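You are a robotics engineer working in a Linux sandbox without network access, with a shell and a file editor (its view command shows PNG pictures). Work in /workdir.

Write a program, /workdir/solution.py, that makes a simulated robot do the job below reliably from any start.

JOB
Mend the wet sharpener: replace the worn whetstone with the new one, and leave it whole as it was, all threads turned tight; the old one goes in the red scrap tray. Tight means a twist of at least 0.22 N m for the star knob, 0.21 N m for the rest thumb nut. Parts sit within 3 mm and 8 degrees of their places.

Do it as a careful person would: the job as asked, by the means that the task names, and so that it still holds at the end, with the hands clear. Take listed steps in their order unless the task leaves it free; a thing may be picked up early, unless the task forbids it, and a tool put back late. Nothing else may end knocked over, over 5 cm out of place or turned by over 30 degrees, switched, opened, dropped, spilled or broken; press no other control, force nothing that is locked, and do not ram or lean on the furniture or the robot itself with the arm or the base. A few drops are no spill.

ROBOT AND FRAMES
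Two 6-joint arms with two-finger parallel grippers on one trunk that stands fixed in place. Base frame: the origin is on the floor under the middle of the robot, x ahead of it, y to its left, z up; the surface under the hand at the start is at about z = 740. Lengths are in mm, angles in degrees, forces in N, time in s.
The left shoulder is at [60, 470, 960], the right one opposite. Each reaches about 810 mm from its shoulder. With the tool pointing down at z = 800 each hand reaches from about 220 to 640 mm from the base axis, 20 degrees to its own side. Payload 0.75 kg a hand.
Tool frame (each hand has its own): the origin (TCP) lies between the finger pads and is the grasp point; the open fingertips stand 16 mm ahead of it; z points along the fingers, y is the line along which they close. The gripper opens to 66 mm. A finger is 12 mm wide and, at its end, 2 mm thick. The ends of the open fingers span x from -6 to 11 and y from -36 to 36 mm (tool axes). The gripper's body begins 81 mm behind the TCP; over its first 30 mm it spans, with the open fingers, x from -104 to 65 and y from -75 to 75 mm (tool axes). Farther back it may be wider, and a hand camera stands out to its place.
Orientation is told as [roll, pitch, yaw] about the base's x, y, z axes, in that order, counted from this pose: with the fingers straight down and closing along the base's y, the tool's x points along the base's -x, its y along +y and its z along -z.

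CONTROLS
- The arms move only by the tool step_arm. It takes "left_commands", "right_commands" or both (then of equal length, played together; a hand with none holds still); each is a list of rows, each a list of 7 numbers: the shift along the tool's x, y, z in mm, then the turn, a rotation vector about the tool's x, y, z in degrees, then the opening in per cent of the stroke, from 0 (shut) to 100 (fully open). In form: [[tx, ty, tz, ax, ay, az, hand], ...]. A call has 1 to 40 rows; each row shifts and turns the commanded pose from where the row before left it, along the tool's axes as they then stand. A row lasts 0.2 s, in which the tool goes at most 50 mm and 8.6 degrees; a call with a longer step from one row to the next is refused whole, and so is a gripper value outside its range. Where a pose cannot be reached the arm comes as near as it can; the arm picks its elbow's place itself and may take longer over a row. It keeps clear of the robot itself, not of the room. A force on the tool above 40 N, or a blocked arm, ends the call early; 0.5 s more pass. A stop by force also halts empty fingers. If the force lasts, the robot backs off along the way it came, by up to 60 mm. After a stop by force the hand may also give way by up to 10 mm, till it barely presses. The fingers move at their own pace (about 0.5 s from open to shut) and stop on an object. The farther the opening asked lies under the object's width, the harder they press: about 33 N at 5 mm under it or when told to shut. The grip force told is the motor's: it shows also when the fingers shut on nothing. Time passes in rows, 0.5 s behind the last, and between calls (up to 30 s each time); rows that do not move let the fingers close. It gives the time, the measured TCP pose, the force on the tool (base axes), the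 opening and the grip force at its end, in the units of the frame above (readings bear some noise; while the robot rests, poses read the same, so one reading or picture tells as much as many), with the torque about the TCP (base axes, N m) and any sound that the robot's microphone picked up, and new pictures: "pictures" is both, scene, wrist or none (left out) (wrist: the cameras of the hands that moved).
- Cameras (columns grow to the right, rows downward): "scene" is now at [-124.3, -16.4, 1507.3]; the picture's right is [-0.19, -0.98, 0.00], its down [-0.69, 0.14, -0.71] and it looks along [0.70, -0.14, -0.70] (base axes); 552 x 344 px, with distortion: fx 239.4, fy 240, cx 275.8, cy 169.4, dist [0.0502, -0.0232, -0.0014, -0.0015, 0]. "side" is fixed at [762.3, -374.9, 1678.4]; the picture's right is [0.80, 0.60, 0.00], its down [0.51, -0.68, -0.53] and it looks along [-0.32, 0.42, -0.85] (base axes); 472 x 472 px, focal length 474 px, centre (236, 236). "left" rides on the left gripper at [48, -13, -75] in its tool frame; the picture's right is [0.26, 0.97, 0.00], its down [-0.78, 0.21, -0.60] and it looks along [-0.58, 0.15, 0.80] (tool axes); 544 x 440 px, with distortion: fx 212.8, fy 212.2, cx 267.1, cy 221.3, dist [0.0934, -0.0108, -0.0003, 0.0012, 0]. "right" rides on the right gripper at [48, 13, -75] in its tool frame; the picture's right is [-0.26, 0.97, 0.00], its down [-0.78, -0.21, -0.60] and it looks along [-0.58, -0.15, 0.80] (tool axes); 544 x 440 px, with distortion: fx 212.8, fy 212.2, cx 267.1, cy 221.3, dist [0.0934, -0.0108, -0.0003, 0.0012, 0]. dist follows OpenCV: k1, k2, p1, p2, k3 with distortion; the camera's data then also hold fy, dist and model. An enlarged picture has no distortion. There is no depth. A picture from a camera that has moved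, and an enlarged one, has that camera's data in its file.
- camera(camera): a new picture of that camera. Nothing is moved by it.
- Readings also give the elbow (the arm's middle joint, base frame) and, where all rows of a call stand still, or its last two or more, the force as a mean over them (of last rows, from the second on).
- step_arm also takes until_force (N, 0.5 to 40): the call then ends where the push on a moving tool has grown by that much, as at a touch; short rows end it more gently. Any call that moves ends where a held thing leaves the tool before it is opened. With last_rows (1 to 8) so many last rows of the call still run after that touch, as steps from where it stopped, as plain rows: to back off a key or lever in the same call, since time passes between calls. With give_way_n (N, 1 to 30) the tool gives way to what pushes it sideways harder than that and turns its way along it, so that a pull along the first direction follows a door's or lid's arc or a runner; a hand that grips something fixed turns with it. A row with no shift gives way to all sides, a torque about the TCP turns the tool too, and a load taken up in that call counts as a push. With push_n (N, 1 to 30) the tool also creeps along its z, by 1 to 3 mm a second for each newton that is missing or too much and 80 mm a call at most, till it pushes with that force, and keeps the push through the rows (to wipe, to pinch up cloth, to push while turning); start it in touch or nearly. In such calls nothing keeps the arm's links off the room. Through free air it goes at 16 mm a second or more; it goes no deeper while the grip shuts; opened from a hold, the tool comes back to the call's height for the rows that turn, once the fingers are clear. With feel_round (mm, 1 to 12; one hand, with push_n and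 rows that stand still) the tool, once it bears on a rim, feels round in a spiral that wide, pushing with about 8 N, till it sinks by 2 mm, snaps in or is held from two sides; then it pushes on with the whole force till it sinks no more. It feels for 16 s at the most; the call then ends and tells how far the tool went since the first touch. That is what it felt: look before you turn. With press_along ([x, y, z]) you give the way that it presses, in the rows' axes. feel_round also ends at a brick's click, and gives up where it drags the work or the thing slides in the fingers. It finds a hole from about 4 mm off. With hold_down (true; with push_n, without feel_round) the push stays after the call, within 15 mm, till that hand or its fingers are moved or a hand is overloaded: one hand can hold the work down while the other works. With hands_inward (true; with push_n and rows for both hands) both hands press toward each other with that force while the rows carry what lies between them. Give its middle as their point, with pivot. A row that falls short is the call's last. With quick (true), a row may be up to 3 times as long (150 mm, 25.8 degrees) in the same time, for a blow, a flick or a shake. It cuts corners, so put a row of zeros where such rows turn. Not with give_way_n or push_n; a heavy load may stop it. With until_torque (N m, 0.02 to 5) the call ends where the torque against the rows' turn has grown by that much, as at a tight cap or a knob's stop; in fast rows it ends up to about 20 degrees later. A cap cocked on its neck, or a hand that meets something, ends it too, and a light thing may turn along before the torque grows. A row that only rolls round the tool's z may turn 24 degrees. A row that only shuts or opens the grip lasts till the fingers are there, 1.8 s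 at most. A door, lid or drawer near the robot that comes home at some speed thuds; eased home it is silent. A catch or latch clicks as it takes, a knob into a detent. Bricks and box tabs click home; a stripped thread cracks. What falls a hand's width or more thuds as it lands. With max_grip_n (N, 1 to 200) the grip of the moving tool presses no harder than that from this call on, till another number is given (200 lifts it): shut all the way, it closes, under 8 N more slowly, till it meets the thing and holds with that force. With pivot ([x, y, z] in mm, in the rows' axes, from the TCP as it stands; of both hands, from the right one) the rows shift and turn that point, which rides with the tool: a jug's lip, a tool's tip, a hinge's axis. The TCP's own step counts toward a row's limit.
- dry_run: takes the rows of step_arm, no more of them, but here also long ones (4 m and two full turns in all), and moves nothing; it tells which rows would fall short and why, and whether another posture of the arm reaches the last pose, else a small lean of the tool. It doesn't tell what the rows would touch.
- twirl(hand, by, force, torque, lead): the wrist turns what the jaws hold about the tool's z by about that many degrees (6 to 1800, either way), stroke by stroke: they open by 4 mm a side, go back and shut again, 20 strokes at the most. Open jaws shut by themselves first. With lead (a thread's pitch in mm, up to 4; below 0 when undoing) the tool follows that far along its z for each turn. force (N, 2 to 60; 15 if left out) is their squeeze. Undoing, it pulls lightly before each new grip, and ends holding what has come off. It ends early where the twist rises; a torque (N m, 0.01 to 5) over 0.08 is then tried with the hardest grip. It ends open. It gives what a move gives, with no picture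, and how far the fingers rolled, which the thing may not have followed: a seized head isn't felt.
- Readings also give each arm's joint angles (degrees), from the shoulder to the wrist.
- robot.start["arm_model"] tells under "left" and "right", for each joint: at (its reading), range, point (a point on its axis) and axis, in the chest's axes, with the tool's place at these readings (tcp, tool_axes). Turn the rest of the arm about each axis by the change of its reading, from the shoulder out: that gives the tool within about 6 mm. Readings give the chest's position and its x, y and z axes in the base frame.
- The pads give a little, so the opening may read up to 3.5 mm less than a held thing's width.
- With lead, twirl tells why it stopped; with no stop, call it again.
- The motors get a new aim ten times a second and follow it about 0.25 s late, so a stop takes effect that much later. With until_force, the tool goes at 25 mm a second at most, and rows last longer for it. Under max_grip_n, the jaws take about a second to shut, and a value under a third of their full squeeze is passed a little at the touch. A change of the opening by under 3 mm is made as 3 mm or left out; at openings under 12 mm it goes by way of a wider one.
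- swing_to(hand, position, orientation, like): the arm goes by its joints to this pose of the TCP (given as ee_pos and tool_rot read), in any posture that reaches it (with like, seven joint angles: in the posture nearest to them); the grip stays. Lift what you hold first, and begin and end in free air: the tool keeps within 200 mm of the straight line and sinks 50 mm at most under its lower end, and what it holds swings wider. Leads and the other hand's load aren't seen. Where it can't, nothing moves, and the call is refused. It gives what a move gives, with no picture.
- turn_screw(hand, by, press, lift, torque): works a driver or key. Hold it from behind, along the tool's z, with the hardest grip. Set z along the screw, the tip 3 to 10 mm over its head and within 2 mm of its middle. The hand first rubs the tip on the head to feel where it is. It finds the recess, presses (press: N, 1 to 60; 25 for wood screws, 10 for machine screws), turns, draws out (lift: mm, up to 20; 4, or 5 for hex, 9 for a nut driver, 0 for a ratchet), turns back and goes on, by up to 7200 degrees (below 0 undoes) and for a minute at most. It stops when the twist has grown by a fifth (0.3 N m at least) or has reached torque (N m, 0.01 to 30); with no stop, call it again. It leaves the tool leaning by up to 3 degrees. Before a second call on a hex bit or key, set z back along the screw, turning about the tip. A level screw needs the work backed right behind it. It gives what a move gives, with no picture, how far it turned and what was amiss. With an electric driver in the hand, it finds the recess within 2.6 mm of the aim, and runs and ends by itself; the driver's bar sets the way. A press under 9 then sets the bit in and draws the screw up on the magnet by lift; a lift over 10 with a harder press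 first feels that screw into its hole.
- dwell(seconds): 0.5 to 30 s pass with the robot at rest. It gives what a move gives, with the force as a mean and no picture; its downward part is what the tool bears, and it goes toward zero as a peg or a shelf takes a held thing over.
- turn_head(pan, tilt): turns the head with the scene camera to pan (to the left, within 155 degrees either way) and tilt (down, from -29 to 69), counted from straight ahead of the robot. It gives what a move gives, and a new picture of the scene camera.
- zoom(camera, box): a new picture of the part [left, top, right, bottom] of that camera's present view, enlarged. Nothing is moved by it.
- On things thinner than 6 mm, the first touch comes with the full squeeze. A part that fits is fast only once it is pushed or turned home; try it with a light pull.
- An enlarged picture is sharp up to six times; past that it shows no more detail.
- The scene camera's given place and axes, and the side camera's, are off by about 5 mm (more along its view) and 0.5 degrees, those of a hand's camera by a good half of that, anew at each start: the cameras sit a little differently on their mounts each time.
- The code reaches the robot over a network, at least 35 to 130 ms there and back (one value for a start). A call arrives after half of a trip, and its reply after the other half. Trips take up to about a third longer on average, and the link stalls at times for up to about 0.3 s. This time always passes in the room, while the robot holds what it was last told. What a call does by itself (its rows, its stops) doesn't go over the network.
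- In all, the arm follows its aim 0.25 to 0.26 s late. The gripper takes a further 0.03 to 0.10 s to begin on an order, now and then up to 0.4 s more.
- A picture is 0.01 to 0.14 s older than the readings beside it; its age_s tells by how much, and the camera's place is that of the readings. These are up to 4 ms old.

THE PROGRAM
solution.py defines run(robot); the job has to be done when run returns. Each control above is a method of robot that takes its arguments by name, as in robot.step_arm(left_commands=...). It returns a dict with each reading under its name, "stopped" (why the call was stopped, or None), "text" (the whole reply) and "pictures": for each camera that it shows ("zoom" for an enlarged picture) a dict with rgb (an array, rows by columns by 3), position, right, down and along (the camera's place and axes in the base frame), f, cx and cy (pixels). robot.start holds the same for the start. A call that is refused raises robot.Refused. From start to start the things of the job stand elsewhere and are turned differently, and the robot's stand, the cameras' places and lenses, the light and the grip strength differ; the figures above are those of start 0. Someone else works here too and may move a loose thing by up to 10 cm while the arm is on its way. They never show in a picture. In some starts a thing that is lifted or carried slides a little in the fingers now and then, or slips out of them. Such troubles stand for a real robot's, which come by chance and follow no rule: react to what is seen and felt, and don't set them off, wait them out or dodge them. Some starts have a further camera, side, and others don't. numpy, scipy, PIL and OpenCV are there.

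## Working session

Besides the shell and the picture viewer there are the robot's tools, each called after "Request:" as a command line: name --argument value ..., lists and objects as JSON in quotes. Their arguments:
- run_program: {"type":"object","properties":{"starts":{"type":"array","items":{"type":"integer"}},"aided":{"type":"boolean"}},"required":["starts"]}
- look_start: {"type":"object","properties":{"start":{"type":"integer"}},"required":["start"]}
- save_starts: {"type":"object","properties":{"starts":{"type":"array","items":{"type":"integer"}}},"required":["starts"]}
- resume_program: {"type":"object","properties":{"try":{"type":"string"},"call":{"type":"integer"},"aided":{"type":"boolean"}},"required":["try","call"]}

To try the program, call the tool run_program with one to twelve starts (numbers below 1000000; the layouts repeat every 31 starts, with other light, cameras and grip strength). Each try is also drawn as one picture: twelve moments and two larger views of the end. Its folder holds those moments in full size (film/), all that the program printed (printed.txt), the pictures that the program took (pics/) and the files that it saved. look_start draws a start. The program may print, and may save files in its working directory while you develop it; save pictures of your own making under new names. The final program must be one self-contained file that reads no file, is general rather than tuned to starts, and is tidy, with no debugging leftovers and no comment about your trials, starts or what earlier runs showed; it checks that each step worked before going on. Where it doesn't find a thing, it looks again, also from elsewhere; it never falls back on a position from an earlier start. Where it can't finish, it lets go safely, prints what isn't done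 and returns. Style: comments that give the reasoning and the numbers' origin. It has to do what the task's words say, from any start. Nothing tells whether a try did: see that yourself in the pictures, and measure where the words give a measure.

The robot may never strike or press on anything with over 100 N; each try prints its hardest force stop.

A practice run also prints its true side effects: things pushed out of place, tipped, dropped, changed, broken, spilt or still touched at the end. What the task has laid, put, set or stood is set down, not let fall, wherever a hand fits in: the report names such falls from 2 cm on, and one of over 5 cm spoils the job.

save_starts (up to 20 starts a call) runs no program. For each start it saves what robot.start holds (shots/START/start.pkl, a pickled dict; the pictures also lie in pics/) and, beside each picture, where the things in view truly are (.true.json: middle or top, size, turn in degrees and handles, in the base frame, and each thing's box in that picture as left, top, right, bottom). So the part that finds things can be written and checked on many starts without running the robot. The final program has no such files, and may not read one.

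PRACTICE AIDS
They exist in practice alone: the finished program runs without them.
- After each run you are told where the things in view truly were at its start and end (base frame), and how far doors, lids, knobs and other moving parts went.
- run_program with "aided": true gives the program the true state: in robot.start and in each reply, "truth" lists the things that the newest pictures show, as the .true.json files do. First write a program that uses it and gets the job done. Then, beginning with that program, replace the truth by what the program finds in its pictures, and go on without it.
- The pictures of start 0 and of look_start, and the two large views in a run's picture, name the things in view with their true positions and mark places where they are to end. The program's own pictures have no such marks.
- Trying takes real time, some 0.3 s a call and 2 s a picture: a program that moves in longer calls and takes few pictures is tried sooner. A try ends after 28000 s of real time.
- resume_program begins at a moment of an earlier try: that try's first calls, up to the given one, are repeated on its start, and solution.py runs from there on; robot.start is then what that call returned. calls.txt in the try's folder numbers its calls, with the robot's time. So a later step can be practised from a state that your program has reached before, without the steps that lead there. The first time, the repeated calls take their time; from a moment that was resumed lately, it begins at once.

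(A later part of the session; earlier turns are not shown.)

```bash
cd /workdir && wc -l src/*.py && ls runs | tail -15 && cat src/8_job.py
```

```text
  135 src/1_geometry.py
  243 src/2_shapes.py
  219 src/3_vision.py
  167 src/4_model.py
  185 src/5_arm.py
  250 src/6_hand.py
  162 src/7_bench.py
  366 src/8_job.py
 1727 total
030_start49
030_start51
030_start52
031_start53
031_start54
031_start55
031_start56
031_start57
031_start58
031_start59
031_start60
031_start61
031_start62
031_start63
031_start64
# -------------------------------------------------------------------------------------- the job

PITCH = 1.25        # of the M8 threads
LOOSE = 7           # a nut or the knob is free, and rests on its thread's start, this far up
STROKE = 288        # four lobes of the knob; the wrist has 350 degrees
# A bore catches its pin from about 1.2 mm off. After a miss, the aim goes round in two rings,
# each beginning along the tool's x, where its camera is least sure.
RETRIES = [(0, 0), (0, 0), (1.4, 0), (-1.4, 0), (0, 1.3), (0, -1.3),
           (2.6, 0), (-2.6, 0), (1.4, 2), (-1.4, -2), (1.4, -2), (-1.4, 2)]


class Job:
    def __init__(self, robot):
        self.bench = Bench(robot)
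        self.hands = [Hand(robot, side, self.bench) for side in ("left", "right")]
        self.hand = None        # the one over the board; the other waits

    def steps(self):
        """The steps in the leaflet's order, each as its words, its method and any arguments."""
        bench = self.bench
        yield "find the sharpener", self.survey
        yield "find the scrap tray", bench.search_board, bench.tray
        yield "find the new stone", bench.find_new_stone
        for hand in self.hands:
            yield f"calibrate the {hand.drive.side} hand", self.calibrate, hand
        for part in bench.in_the_way:
            yield f"take off the {part.name}", self.lay_aside, part
        yield "put the worn stone in the scrap tray", self.scrap, bench.worn
        for part in [bench.new, *reversed(bench.in_the_way)]:
            if part.tight:
                yield f"fit and tighten the {part.name}", self.fasten, part
            else:
                yield f"fit the {part.name}", self.refit, part

    def persist(self, words, method, *arguments):
        for attempt in range(6):
            try:
                if attempt:
                    self.recover()
                return method(*arguments)
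            except Trouble as trouble:
                print(f"Trying to {words}: {trouble}.")
        raise GiveUp("no attempt worked")

    def recover(self):
        """Get the hand clear after a trouble, and lay aside what it holds for a fresh grip."""
        hand = self.hand
        if hand is None:
            return
        part = hand.held
        if hand.holds():
            # If no stand will do, it goes back where it came from.
            self.put(part, lambda hand: self.stands(part)(hand) + [(99, part.pose)])
        elif part:
            hand.let_go()
            self.find(part)
        else:
            hand.drive.set_jaws(np.clip(hand.drive.gap + 8, hand.drive.opening, Drive.STROKE))
            hand.move(up(hand.tool, 30), free=False)

    def finish(self):
        """Leave both hands empty and clear of the work."""
        hand = self.hand
        try:
            if hand and (hand.held or hand.drive.opening == 0):
                self.persist("let go", self.recover)
        except GiveUp:
            if hand.held:       # lower it till something bears it
                hand.slide(hand.tool, 0, TABLE - hand.tool[2, 3], 4)
                hand.let_go()
        self.use(None)

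    # ---- getting ready

    def survey(self):
        for drive in (hand.drive for hand in self.hands):
            way = drive.arm.idle - drive.q
            drive.follow([drive.q + share * way for share in eased(np.abs(way).max() / 4)])
        self.bench.find_sharpener()

    def use(self, hand):
        if self.hand not in (None, hand):
            self.hand.withdraw()
        self.hand = hand

    def calibrate(self, hand):
        """Look at the sharpener from well above it. Turning the hand between the looks tells the
        errors of the arm from those of the camera's mount."""
        self.use(hand)
        for x, y, z, yaw in ((-80, 100, 235, -35), (-90, 20, 220, 25), (-10, 140, 215, -90)):
            hand.travel(down((x, y * hand.arm.sign, z), yaw * hand.arm.sign))
            hand.look()
        if not (hand.calibrated and hand.knows_fingers):
            raise Trouble("its camera does not make out the sharpener and the fingers")

    # ---- choosing hand, grip and place
    # Places are given as a function of the hand: a list of prices and poses, cheapest first.

    def stands(self, part):
        return lambda hand: self.bench.stands(part, hand.arm.sign)

    def reliefs(self, part):
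        return [self.bench.relief(part, margin) for margin in (0 if self.hand.held else 2, 9)]

    def best_place(self, hand, part, grip, places, reliefs):
        best, choice = np.inf, None
        for price, pose in places:
            if price > best:
                break
            price += hand.strain(pose @ grip, part, part.guided(pose) + 6, reliefs)
            if price < best:
                best, choice = price, pose
        return best, choice

    def plan(self, part, places):
        """The hand, and its pose in the part's frame, that best take the part to one of the
        places; None if neither hand reaches both ends."""
        reliefs, best, choice = self.reliefs(part), np.inf, None
        starts = [(0, part.pose @ spin) for spin in part.spins]
        for hand in self.hands:
            ends = places(hand)
            for grip in part.grips:
                price, start = self.best_place(hand, part, grip, starts, reliefs)
                if price < best:
                    price += self.best_place(hand, part, grip, ends, reliefs)[0]
                    price += hand is not self.hand
                if price < best:
                    best, choice = price, (hand, inverse(part.pose) @ start @ grip)
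        return choice

    # ---- carrying

    def find(self, part):
        """Find the part with the hand's camera. If it has been moved or has fallen, look round
        for it from higher up, and at last from the head."""
        hand, bench = self.hand, self.bench
        if bench.locate(hand.look(), part, hand.riders()):
            return
        centre = part.pose[:3, 3]
        hand.move(up(hand.tool, 70))
        view = hand.look()
        if (bench.locate(view, part, hand.riders())
                or bench.choose(part, bench.candidates(view, part, centre, 2 * [MOVED], hand.riders()))):
            return
        hand.withdraw()
        bench.search_board(part)

    def hover(self, part, places):
        """Bring a hand over the part, till it lies where the grip was planned. Returns that."""
        for _ in range(4):
            choice = self.plan(part, places)
            if choice is None:
                return None
            hand, grip = choice
            self.use(hand)
            hand.drive.opening = part.opening
            above = up(part.pose @ grip, part.height + 12)
            hand.travel(above)
            self.find(part)
            if (length(hand.miss(up(part.pose @ grip, part.height + 12)).reshape(2, 3)) < 9).all():
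                return grip
        raise Trouble("it does not lie where it was seen")

    def pick(self, part, places):
        """Take the part and lift it free. False if no hand can take it to the places."""
        if part.threaded:
            self.undo(part)
        grip = self.hover(part, places)
        if grip is None:
            return False
        hand = self.hand
        hand.settle(up(part.pose @ grip, part.height + 6), 1.5)
        if not hand.slide(part.pose @ grip, part.height + 6, 4, 12):
            raise Trouble("the fingers came down on something")
        if not self.bench.locate(hand.look(), part, hand.riders()):
            raise Trouble("it is not between the fingers")
        hand.settle(part.pose @ grip, 0.9)
        hand.take(part, grip)
        start = hand.tool
        if not hand.slide(start, 0, part.guided(part.pose) + 7, 5):
            hand.move(start, free=False)
            hand.let_go()
            part.threaded = bool(part.tight and part.guided(part.pose))
            raise Trouble("it does not come free")
        return True

    def approach(self, part, places):
        """Bring the held part over the best of the places, and return that. Over the board it
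        stays higher than any loose thing till a look has shown that none has been moved."""
        hand = self.hand
        for _ in range(4):
            _, place = self.best_place(hand, part, inverse(hand.inhand), places(hand),
                                       self.reliefs(part))
            if place is None:
                break
            height = max(part.guided(place) + 14, 45 - place[2, 3])
            hand.travel(up(place @ inverse(hand.inhand), height))
            view = hand.look()
            hand.see_held(view)
            if place[2, 3] >= DECK or not self.bench.any_moved(view, place, part, hand.riders()):
                return place
        raise Trouble("the hand cannot get it there as it holds it")

    def put(self, part, places):
        """Set the held part down at the best of the places, and see where it has come to lie."""
        hand = self.hand
        place = self.approach(part, places)
        depth = part.guided(place)
        for retry in RETRIES if depth else RETRIES[:2]:
            aim = frame(place=apply(at(yaw=heading(hand.tool[:, 0])), (*retry, 0))) @ place
            hand.settle(up(aim @ inverse(hand.inhand), depth + 5), 1.5)
            if depth:
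                hand.see_held(hand.look())
                hand.settle(up(aim @ inverse(hand.inhand), depth + 4), 0.8)
            # The last step presses lightly, so that the part surely stands before it is let go.
            line = aim @ inverse(hand.inhand)
            hand.slide(line, depth + 4, -1.5, 3.5)
            if hand.miss(line)[2] > (-2.5 if depth else -4):
                break
            hand.slide(hand.tool, 0, hand.miss(line)[2] + depth + 6, 5)
        else:
            raise Trouble("it does not go down into its place")
        hand.let_go()
        hand.slide(hand.tool, 0, part.height + 12, 15)
        self.find(part)

    def carry(self, part, places):
        if not self.pick(part, places):
            # One hand puts it down beside the sharpener, where the other can reach it.
            if self.pick(part, self.stands(part)):
                self.put(part, self.stands(part))
            if not self.pick(part, places):
                raise GiveUp(f"neither hand can bring the {part.name} to its place")
        self.put(part, places)

    def lay_aside(self, part):
        if part.untouched or part.guided(part.pose) or part.pose[2, 3] > DECK + 4:
            self.carry(part, self.stands(part))

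    def scrap(self, part):
        tray = self.bench.tray
        self.carry(part, lambda hand: [(0, up(tray.pose, TRAY_FLOOR) @ spin) for spin in part.spins])
        inside = apply(inverse(tray.pose), part.pose[:3, 3])
        if np.abs(inside[:2]).max() > 26 or tilt(part.pose) > 6:
            raise Trouble("it does not lie flat in the tray")

    def refit(self, part):
        place = up(part.seat, LOOSE if part.tight else 0)
        self.carry(part, lambda hand: [(0, place @ spin) for spin in part.spins])
        miss = offset(part.pose, place)
        if length(miss[:3]) > 2.8 or tilt(part.pose) > 4 or part.period == 360 and abs(miss[5]) > 6:
            raise Trouble("it does not sit in its place")

    def fasten(self, part):
        if not part.threaded:
            self.refit(part)
        self.tighten(part)

    # ---- threads

    def over_thread(self, part):
        """Bring a hand round the part, with its wrist in the middle of its range. Returns the
        tool's pose there; it is the same at any height of the part, as the pads are long enough."""
        centre = up(part.seat, min(part.grips, key=tilt)[2, 3])[:3, 3]
        # The hand at work keeps on, unless it would be much stretched and the other one less so.
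        hand = min(self.hands,
                   key=lambda h: max(575, length(h.wrist(down(centre)))) + 2 * (h is not self.hand))
        self.use(hand)
        hand.drive.opening = part.opening

        def axis():
            yaws = heading(part.pose[:, 0]) + 90 + np.arange(0, 360, 36)
            poses = [hand.within_reach(down(centre, yaw)) for yaw in yaws]
            return min(poses, key=lambda pose: abs(hand.joints(pose)[5]))

        hand.travel(up(axis(), part.height + 12))
        self.find(part)
        if length((part.pose - part.seat)[:2, 3]) > 3:
            part.threaded = False
            raise Trouble("it is not on its thread")
        if tilt(axis()) > 6:
            raise GiveUp(f"neither hand can stand straight over the {part.name}")
        hand.settle(up(axis(), part.height + 8), 1.5)
        if not hand.slide(axis(), part.height + 8, 2, 12):
            raise Trouble("the fingers came down on something")
        hand.look()
        part.untouched = False
        return axis()

    def wind(self, axis, angle):
        """Turn the open hand to that angle about the thread, and centre it there."""
        hand = self.hand
        hand.drive.roll(hand.arm.sign * (hand.drive.q - hand.joints(axis))[5] + angle)
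        hand.settle(axis @ at(yaw=angle), 1.0)

    def stroke(self, part, axis, way, **options):
        """One turn of the wrist with the part. Tells whether the twist ended it."""
        drive = self.hand.drive
        self.wind(axis, -way * STROKE / 2)
        self.hand.shut_on(part)
        stopped = drive.roll(way * STROKE, **options)
        if abs(drive.gap - part.width) > 5:
            raise Trouble("it has slipped out of the fingers")
        drive.set_jaws(part.opening)
        return stopped

    def risen(self, part, axis):
        """How far the part stands over its seat, as seen from just above it."""
        self.wind(axis, 0)
        self.hand.slide(axis, 0, part.height + 12, 15)
        self.find(part)
        rise = (part.pose - part.seat)[2, 3]
        part.threaded = rise < LOOSE - 2
        return rise

    def undo(self, part):
        axis = self.over_thread(part)
        turns = max(0, part.seat[2, 3] + LOOSE - part.pose[2, 3]) / PITCH + 1
        for _ in range(int(np.ceil(turns * 360 / STROKE))):
            self.stroke(part, axis, -1)
        part.pose = at(*part.seat[:3, 3] + LOOSE * EZ, heading(part.pose[:, 0]))
        self.risen(part, axis)
        if part.threaded:
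            raise Trouble("it has not come up its thread")

    def tighten(self, part):
        axis = self.over_thread(part)
        hand, drive = self.hand, self.hand.drive
        # A stop comes a quarter of a second late, so the last turn before the seat goes slowly.
        # In quick rows the wrist's own drag can show as 0.12 N m.
        part.threaded = True
        quick = ((part.pose - part.seat)[2, 3] / PITCH - 0.8) * 360 / STROKE
        for count in range(int(quick) + 5):
            if self.stroke(part, axis, 1, step=24 if count + 1 < quick else 8, until_torque=0.22):
                break
        # Grip afresh with room to turn on, a whole number of the knob's lobes back.
        angle = hand.arm.sign * (hand.joints(axis) - drive.q)[5]
        self.wind(axis, angle % 72 - 72)
        drive.roll(-6)
        drive.roll(6, step=2)
        friction, twists = drive.twist, []
        hand.shut_on(part)
        # The twist grows by about 0.02 N m a degree, till the pads slip at about 0.35.
        while len(twists) < 25 and max(twists, default=0) < 1.5 * part.tight:
            drive.roll(2)
            twists.append(friction - drive.twist)
        drive.relax()
        drive.set_jaws(part.opening)
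        part.pose = at(*part.seat[:3, 3], heading(part.pose[:, 0]))
        if self.risen(part, axis) > 2.5 or max(twists) < 1.15 * part.tight:
            raise Trouble("it is not tight on its seat")


def run(robot):
    job = Job(robot)
    steps = list(job.steps())
    try:
        while steps:
            job.persist(*steps[0])
            steps.pop(0)
    except (GiveUp, robot.Refused) as reason:
        print(f"Giving up: {reason}. Not done: {'; '.join(step[0] for step in steps)}.")
    try:
        job.finish()
    except (GiveUp, Trouble, robot.Refused) as reason:
        print(f"The hand is not clear of the work: {reason}.")
```

```bash
cd /workdir && cat src/6_*.py src/7_*.py
```

```text
class Hand:
    """An arm that moves in the sharpener's frame, calibrated by its own camera.

    The calibration has 18 numbers: the errors of the six joint readings, of the camera's mount
    (shift and turn) and of the sharpener's place before the robot (shift and turn).
    """

    REACH = 593         # from shoulder to wrist; at 606 the arm is straight and cannot steer

    def __init__(self, robot, side, bench):
        self.drive, self.bench = Drive(robot, side), bench
        self.arm = self.drive.arm
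        self.mount = inverse(self.arm.pose(self.drive.q)) @ View(robot.start["pictures"][side]).told
        self.errors = np.zeros(18)
        self.doubt = variances(3 * [1], 3 * [2], 3 * [3], 3 * [0.5], 3 * [10], 0.2, 0.2, 1)
        self.knows_fingers = self.calibrated = False
        # The part in the hand, and its pose in the tool's frame: as gripped, and as last seen.
        self.held = self.gripped = self.inhand = None

    # ---- where the hand is

    def base(self, errors):
        return shifted(self.bench.robot_base, errors[12:], ORIGIN)

    def pose_at(self, q, errors):
        return self.base(errors) @ self.arm.pose(q + errors[:6])

    def eye(self, errors):
        return shifted(self.mount, errors[6:12], self.mount[:3, 3])

    def camera(self, errors):
        return self.pose_at(self.drive.q, errors) @ self.eye(errors)

    @property
    def tool(self):
        return self.pose_at(self.drive.q, self.errors)

    @property
    def point(self):
        """The point of the tool that has to be exact: a held part's base, else the pads."""
        return self.inhand[:3, 3] if self.held else PADS

    def joints(self, tool):
        q = self.arm.joints(inverse(self.base(self.errors)) @ tool) - self.errors[:6]
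        return (q + 180) % 360 - 180

    def wrist(self, tool):
        return self.arm.wrist(inverse(self.base(self.errors)) @ tool)

    def within_reach(self, tool):
        """The pose, leaned toward the shoulder by as much as the arm needs to get there. Each
        degree gives 3.5 mm. Threads bear about 3 degrees, so from 2 on the arm stretches too."""
        axis = self.bench.robot_base[:3, :3] @ unit(np.cross(self.wrist(tool), EZ))
        pivot = apply(tool, self.point)
        reach = self.REACH + np.clip(0.7 * (length(self.wrist(tool)) - self.REACH - 7), 0, 7)
        for _ in range(60):
            excess = length(self.wrist(tool)) - reach
            if excess < 0.05:
                break
            tool = shifted(tool, np.r_[ORIGIN, axis * min(excess / 3.5, 3)], pivot)
        return tool

    def strain(self, tool, part, rise, reliefs):
        """How awkward it is to hold the part with the tool there and to lift it by rise; infinite
        if that is out of reach, or if the hand would come too near to something."""
        slack = 3 if self.held else 0       # a grip never comes out quite as it was planned
        stretch = length(self.wrist(up(tool, rise)))
        if stretch > self.REACH + 12 + slack:       # up to there, a lean makes up for it
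            return np.inf
        tool = self.within_reach(tool) if stretch > self.REACH else tool
        q, points = self.joints(tool), apply(up(tool, slack), hand_points(part.opening))
        tight, roomy = (relief.clearance(points) < 0 for relief in reliefs)
        if tight or np.minimum(q - self.arm.LOW, self.arm.HIGH - q).min() < 8 - slack:
            return np.inf
        # The camera looks along the tool's -x, and had best face the sharpener.
        averted = 1 + unit(tool[:2, 0]) @ unit((MIDDLE - tool[:3, 3])[:2])
        cramped = max(0, 260 - length(self.wrist(tool)[:2])) / 15
        # A finger in a stone's bore cannot keep far from the spindle, but should miss it.
        grazing = 8 - length(points[points[:, 2] < SPINDLE_TOP + slack, :2]).min(initial=8)
        return (tilt(tool) / 10 + 1.2 * averted + 3 * roomy + cramped + abs(q[5]) / 200
                + max(0, stretch - 550) / 20 + max(0, stretch - self.REACH) + grazing / 3)

    # ---- looking

    def riders(self):
        """The fingers and what they hold."""
        held = [Body(self.held.shapes, self.inhand)] if self.held else []
        return [body.moved(self.tool) for body in [fingers(self.drive.gap), *held]]

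    def learn(self, predict, seen, noise):
        """Correct the calibration by a pose that was seen; predict gives it for any errors."""
        before = self.errors
        for _ in range(2):
            expected = predict(self.errors)
            slope = np.transpose([offset(predict(self.errors + 0.01 * e), expected) / 0.01
                                  for e in np.eye(18)])
            self.errors, doubt = kalman(before, self.doubt, slope, offset(seen, expected)
                                        + slope @ (self.errors - before), noise)
        self.doubt = doubt

    def see_fingers(self, view):
        """The fingertips fix the camera's place on the gripper."""
        view.pose = self.eye(self.errors)
        shifts = [frame(place=p) for p in lattice(*3 * [spaced(-9, 9, 1.5)])]
        pose, found = fit(view, finger_ends(self.drive.gap), [], shifts,
                          variances(3 * [3], 3 * [0.02]))
        if found.share > 0.7:
            def pads(camera):
                return frame(place=apply(inverse(camera), PADS))
            self.learn(lambda errors: pads(self.eye(errors)), pads(inverse(pose) @ view.pose),
                       variances(0.2, 0.2, 0.3, 3 * [1]))
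            self.knows_fingers = True

    def look(self):
        """Take a picture, and calibrate the hand by what it shows of the sharpener."""
        view = View(self.drive.picture())
        if not self.knows_fingers and not self.held:
            self.see_fingers(view)
        # The errors change a little with the posture.
        self.doubt += variances(6 * [0.03], np.zeros(6), 3 * [0.2], ORIGIN)
        view.pose = self.camera(self.errors)
        landmarks = self.bench.landmarks()
        others = self.riders() + [p for p in self.bench.lying(self.held) if p not in landmarks]
        if self.calibrated:
            found = aim_camera(view, landmarks, others, 0, variances(3 * [3], 3 * [1]))
        else:
            found = aim_camera(view, landmarks, others, 7, variances(3 * [8], 3 * [2]))
        if found.share > 0.55 and found.count > 60:
            self.learn(self.camera, view.pose, found.covariance + variances(3 * [0.15], 3 * [0.04]))
            self.calibrated = True
        view.pose = self.camera(self.errors)
        return view

    def see_held(self, view):
        """Find how the part sits in the fingers. One picture tells its distance badly, so it is
        taken to be where it was gripped, unless it has clearly slid down or swivelled."""
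        if not self.holds():
            raise Trouble(f"the {self.held.name} has slipped out of the fingers")
        tool, axes = self.tool, np.kron(np.eye(2), self.tool[:3, :3])
        body = Body(self.held.shapes, tool @ self.gripped)
        firm = axes @ variances(0.7, 0.4, 0.7, 0.7, 1, 2 if self.held.tight else 1) @ axes.T

        def trial(changes, covariance):
            moves = [shifted(np.eye(4), change, apply(tool, PADS)) for change in changes]
            return fit(view, body, self.riders()[:1], moves, covariance)

        pose, found = trial(lattice([0], [0], spaced(-9, 1.5, 1.5), [0], [0], [0]),
                            firm + variances(0, 0, 4, ORIGIN))
        if found.share < 0.55:
            changes = lattice(spaced(-6, 6, 1.5), [0], spaced(-3, 9, 1.5), [0],
                              spaced(-12, 12, 4), [0])
            other, loose = trial(changes @ axes.T, axes @ variances(4, 1, 5, 2, 8, 3) @ axes.T)
            if loose.share > 0.75:
                pose, found = other, loose
        if found.share < 0.45:      # it may not stand out against a shadow
            return
        if (length(offset(pose, body.pose).reshape(2, 3)) > (3, 4)).any():
            self.gripped = inverse(tool) @ pose
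        else:
            pose, _ = trial([np.zeros(6)], firm)
        self.inhand = inverse(tool) @ pose

    # ---- moving

    def straight(self, start, goal, step):
        """Joint angles along a straight line, eased at both ends; step is the top speed per row."""
        change, pivot = offset(goal, start, self.point), apply(start, self.point)
        count = max(length(change[:3]) / step, length(change[3:]) / 6)
        return [self.joints(self.within_reach(shifted(start, share * change, pivot)))
                for share in eased(count)]

    def move(self, goal, step=12, free=True):
        self.drive.follow(self.straight(self.tool, goal, step), free)

    def miss(self, goal):
        return offset(self.within_reach(goal), self.tool, self.point)

    def settle(self, goal, tolerance):
        """Go to a pose in free air, and correct till the point is that near to its place."""
        far = 0
        for _ in range(8):
            miss = self.miss(goal)
            # Height and lean matter less, and a stretched arm cannot keep them any better.
            if length(miss[:2]) < tolerance and abs(miss[2]) < 2.2 and length(miss[3:]) < 1.2:
                return
            far = far + 1 if length(miss[:3]) > 5 else 0
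            if far > 4:
                raise Trouble("something holds the hand back")
            self.move(goal, step=6)

    def slide(self, line, start, end, step):
        """Take the tool from one height over a pose to another, where something may guide or
        stop its load. Tells whether it kept up; 3.5 mm of lag press with about 10 N."""
        for goal in (up(line, height) for height in spaced(start, end, step)[1:]):
            for _ in range(3):      # jitter alone can leave it behind, but not time after time
                self.move(goal, step=3, free=False)
                if np.sign(end - start) * self.miss(goal)[2] < 3.5:
                    break
            else:
                return False
        return True

    def travel(self, goal):
        """Go up, across and straight down to the goal, as low as clears everything."""
        start, relief = self.tool, self.bench.relief(self.held, 14, [SPINDLE])
        points = hand_points(self.drive.gap if self.held else Drive.STROKE)
        if self.held:
            points = np.vstack([points, apply(self.inhand, self.held.outline)])
        for level in np.arange(min(start[2, 3], goal[2, 3]), 400, 10):
            first, last = (up(T, max(0, level - T[2, 3])) for T in (start, goal))
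            a, b = (self.joints(self.within_reach(T)) for T in (first, last))
            count = max(length(last[:3, 3] - first[:3, 3]) / 40, np.abs(b - a)[3:].max() / 8)
            across = [a + share * (b - a) for share in eased(count)]
            if all(relief.clearance(apply(self.pose_at(q, self.errors), points)) > 12
                   for q in across):
                self.drive.follow(self.straight(start, first, 25) + across)
                if last[2, 3] > goal[2, 3]:
                    self.move(goal, step=20)
                return
        raise GiveUp("there is no free way for the hand")

    def withdraw(self):
        self.travel(self.pose_at(self.arm.idle, self.errors))

    # ---- holding

    def shut_on(self, part):
        self.drive.set_jaws(0)
        if abs(self.drive.gap - part.width) > 3.5:
            self.drive.set_jaws(part.opening)
            raise Trouble(f"the fingers missed the {part.name}")

    def take(self, part, grip):
        self.shut_on(part)
        self.gripped = self.inhand = inverse(self.tool) @ part.pose
        self.gripped[1, 3] = inverse(grip)[1, 3]        # the pads have centred it
        self.held, part.untouched = part, False
        self.drive.bear(part.weight, apply(self.inhand, part.height / 2 * EZ))

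    def holds(self):
        return self.held and abs(self.drive.gap - self.held.width) < 5

    def let_go(self):
        """Leave the weight to what is under the part, so that the arm doesn't spring, and open."""
        part, self.held = self.held, None
        part.pose = self.tool @ self.inhand
        self.drive.bear(0)
        self.drive.set_jaws(part.opening)


# ------------------------------------------------------------------------------------ the bench

MOVED = 110         # someone may move a loose thing by up to 10 cm


class Bench:
    """What is known of the sharpener and the loose things round it."""

    def __init__(self, robot):
        self.robot = robot
        # The base frame's pose: level, and as the head's camera with its mounting error has it.
        self.robot_base = self.head_base = None
        self.scene = None
        self.feeder, self.rest = make_feeder(), make_rest()
        self.nuts = [make_nut("left", POSTS[0]), make_nut("right", POSTS[1])]
        self.knob, self.flange = make_knob(), make_flange()
        self.worn, self.new, self.tray = make_worn_stone(), make_new_stone(), make_tray()
        self.in_the_way = [self.feeder, *self.nuts, self.rest, self.knob, self.flange]
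        self.parts = [*self.in_the_way, self.worn, self.new, self.tray]
        self.fixtures = [SHARPENER, LEAFLET]

    def lying(self, but):
        return [part for part in self.parts if part is not but and part.pose is not None]

    def landmarks(self):
        return [SHARPENER, SPINDLE, *(part for part in self.parts if part.untouched)]

    def relief(self, but, margin, more=()):
        return Relief([*self.fixtures, *more, *self.lying(but)], margin)

    def stands(self, part, sign):
        """Free places for the part on the board or the housing, each with a price for its
        distance from the part's usual stand on that side."""
        usual = np.array([*part.stand, 0]) * (1, sign, 1)
        spots = usual + lattice(spaced(-240, 240, 4), spaced(-200, 200, 8), [0])
        # The stands of the larger parts that are still to come off are kept free.
        reserved = [Body(other.shapes, at(other.stand[0], sign * other.stand[1]))
                    for other in (self.rest, self.flange) if other.untouched and other is not part]
        ground, margins, found = self.relief(part, 0), self.relief(part, 4, reserved), []
        spots[:, 2] = ground.under(spots)
        spots = spots[np.isin(spots[:, 2], (0, DECK))]
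        distances = length((spots - usual)[:, :2])
        for index in np.argsort(distances):
            for yaw in (0, 90, 180, 270) if part.period == 360 else (0,):
                pose = at(*spots[index], yaw)
                outline, level = apply(pose, part.outline), pose[2, 3]
                if margins.clearance(outline) >= 0 and (ground.under(outline) == level).mean() > 0.8:
                    found += [(distances[index] / 3, pose @ spin) for spin in part.spins]
            if len(found) > 250 * len(part.spins):
                break
        return found

    # ---- finding things

    def find_sharpener(self):
        """Fix the sharpener's frame by the head's camera. The robot faces the table, so the
        search covers what the arms can reach, with the board at about the height of the table."""
        for pan, tilt_down in ((0, 50), (20, 45), (-20, 55)):
            view = View(self.robot.turn_head(pan=pan, tilt=tilt_down)["pictures"]["scene"])
            guesses = likely_poses(view, SHARPENER.shapes, np.array([430, 0, BOARD_HEIGHT]),
                                   (180, 330), range(-24, 25, 6), lambda places: BOARD_HEIGHT)
            pose, found = max((fit(view, Body(SHARPENER.shapes, guess), [], [np.eye(4)],
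                                   variances(10, 10, 5, 0.4, 0.4, 3)) for guess in guesses),
                              key=lambda result: result[1].count)
            if found.share < 0.4:
                continue
            self.scene, self.head_base = view, inverse(pose)
            view.pose = self.head_base @ view.told
            close = self.overview(MIDDLE, (200, 420))
            found = aim_camera(close, self.landmarks(), [], 1, variances(3 * [5], 3 * [0.4]))
            if found.share > 0.45:
                self.head_base = close.pose @ inverse(close.told)
                self.robot_base = inverse(upright(inverse(self.head_base)))
                return
        raise GiveUp("the sharpener is not to be seen")

    def overview(self, centre, span):
        """An enlarged picture from the head, of the table within span of the centre."""
        corners = self.scene.project(centre * (1, 1, 0) + lattice(*zip(-np.array(span), span), (0, 90)))
        box = np.clip([corners.min(0), corners.max(0)], 0, self.scene.size).astype(int)
        view = View(self.robot.zoom(camera="scene", box=box.ravel().tolist())["pictures"]["zoom"])
        view.pose = self.head_base @ view.told
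        return view

    def locate(self, view, part, riders=()):
        """Find the part within some millimetres of where it is believed to be."""
        yaws = spaced(-36, 36, 9) if part.period == 72 else (-4, 0, 4) if part.period else (0,)

        def trial(pose, spread, lean):
            shifts = (spaced(-2 * s, 2 * s, 1.5) if s > 1 else [0] for s in spread)
            moves = [shifted(np.eye(4), np.array([*shift, 0, 0, yaw]), pose[:3, 3])
                     for *shift, yaw in lattice(*shifts, yaws)]
            return fit(view, Body(part.shapes, pose), self.cover(part, riders), moves,
                       variances(spread, lean, lean, max(yaws) + 0.1))

        # One picture tells a small thing's distance badly. So it is taken to be centred on its
        # spindle or stud, or to stand on what is under it, unless that fits clearly worse.
        pose = upright(part.pose)
        if part.guided(pose):
            pose[:2, 3], spread = part.seat[:2, 3], (0.5, 0.5, 3)
        else:
            pose[2, 3] = np.median(self.relief(part, 0).under(apply(pose, part.outline)))
            spread = (3, 3, 0.8)
        pose, found = trial(pose, spread, 1)
        if found.share < 0.75:
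            other, loose = trial(part.pose, (3, 3, 2), 3)
            if loose.share > found.share + 0.2:
                pose, found = other, loose
        return self.accept(part, pose, found, 0.5)

    def candidates(self, view, part, centre, span, riders=(), raised=0):
        """Fits of the part anywhere within span of the centre, resting on what lies there."""
        relief, others = self.relief(part, 0.4 * min(part.radius, 30)), self.cover(part, riders)
        step = np.clip(np.degrees(4 * view.pixel_size(centre) / part.radius), 4, 15)
        guesses = likely_poses(view, part.shapes, centre, span, np.arange(0, part.period or 1, step),
                               lambda places: relief.under(places) + raised)
        covariance = variances(6, 6, 3, 4, 4, 5 if part.period else 0.1)
        return [fit(view, Body(part.shapes, guess), others, [np.eye(4)], covariance, (9, 5, 3))
                for guess in guesses]

    def choose(self, part, fits, share=0.55, count=14):
        for twin in (nut for nut in self.nuts if part in self.nuts and nut is not part):
            fits = [one for one in fits if length((one[0] - twin.pose)[:2, 3]) > twin.radius]
        return bool(fits) and self.accept(part, *max(fits, key=lambda one: one[1].count), share, count)

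    def any_moved(self, view, place, held, riders):
        """Whether the tray or the waiting stone, if near the place, is found to have been moved."""
        for thing in (self.tray, self.new):
            centre = thing.pose[:3, 3]
            near = length(centre - place[:3, 3]) < thing.radius + held.radius + MOVED
            if near and thing is not held and not self.locate(view, thing, riders):
                # It may just be out of sight, so only a clear match counts.
                self.choose(thing, self.candidates(view, thing, centre, 2 * [MOVED], riders), 0.7, 50)
            if length(thing.pose[:3, 3] - centre) > 8:
                return True
        return False

    def cover(self, part, riders):
        return [*riders, SHARPENER, SPINDLE, *self.lying(part)]

    @staticmethod
    def accept(part, pose, found, share, count=14):
        if found.share < share or found.count < count:
            return False
        # A slight tilt is the match's error: the part stands on something level.
        part.pose = pose if tilt(pose) > 3 else upright(pose)
        return True

    def search_board(self, part, raised=0):
        """Look for the part from the head, on each half of the board and the table round it."""
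        fits = []
        for centre in np.array([(20.0, 220, 0), (20, -220, 0)]):
            view = self.overview(centre, (210, 260))
            fits += self.candidates(view, part, centre, (180, 230), (), raised)
        if not self.choose(part, fits):
            raise Trouble(f"the {part.name} is not to be seen")

    def find_new_stone(self):
        self.search_board(self.new, BATTENS.top)
        self.fixtures.append(Body([BATTENS], at(*self.new.pose[:2, 3])))
```

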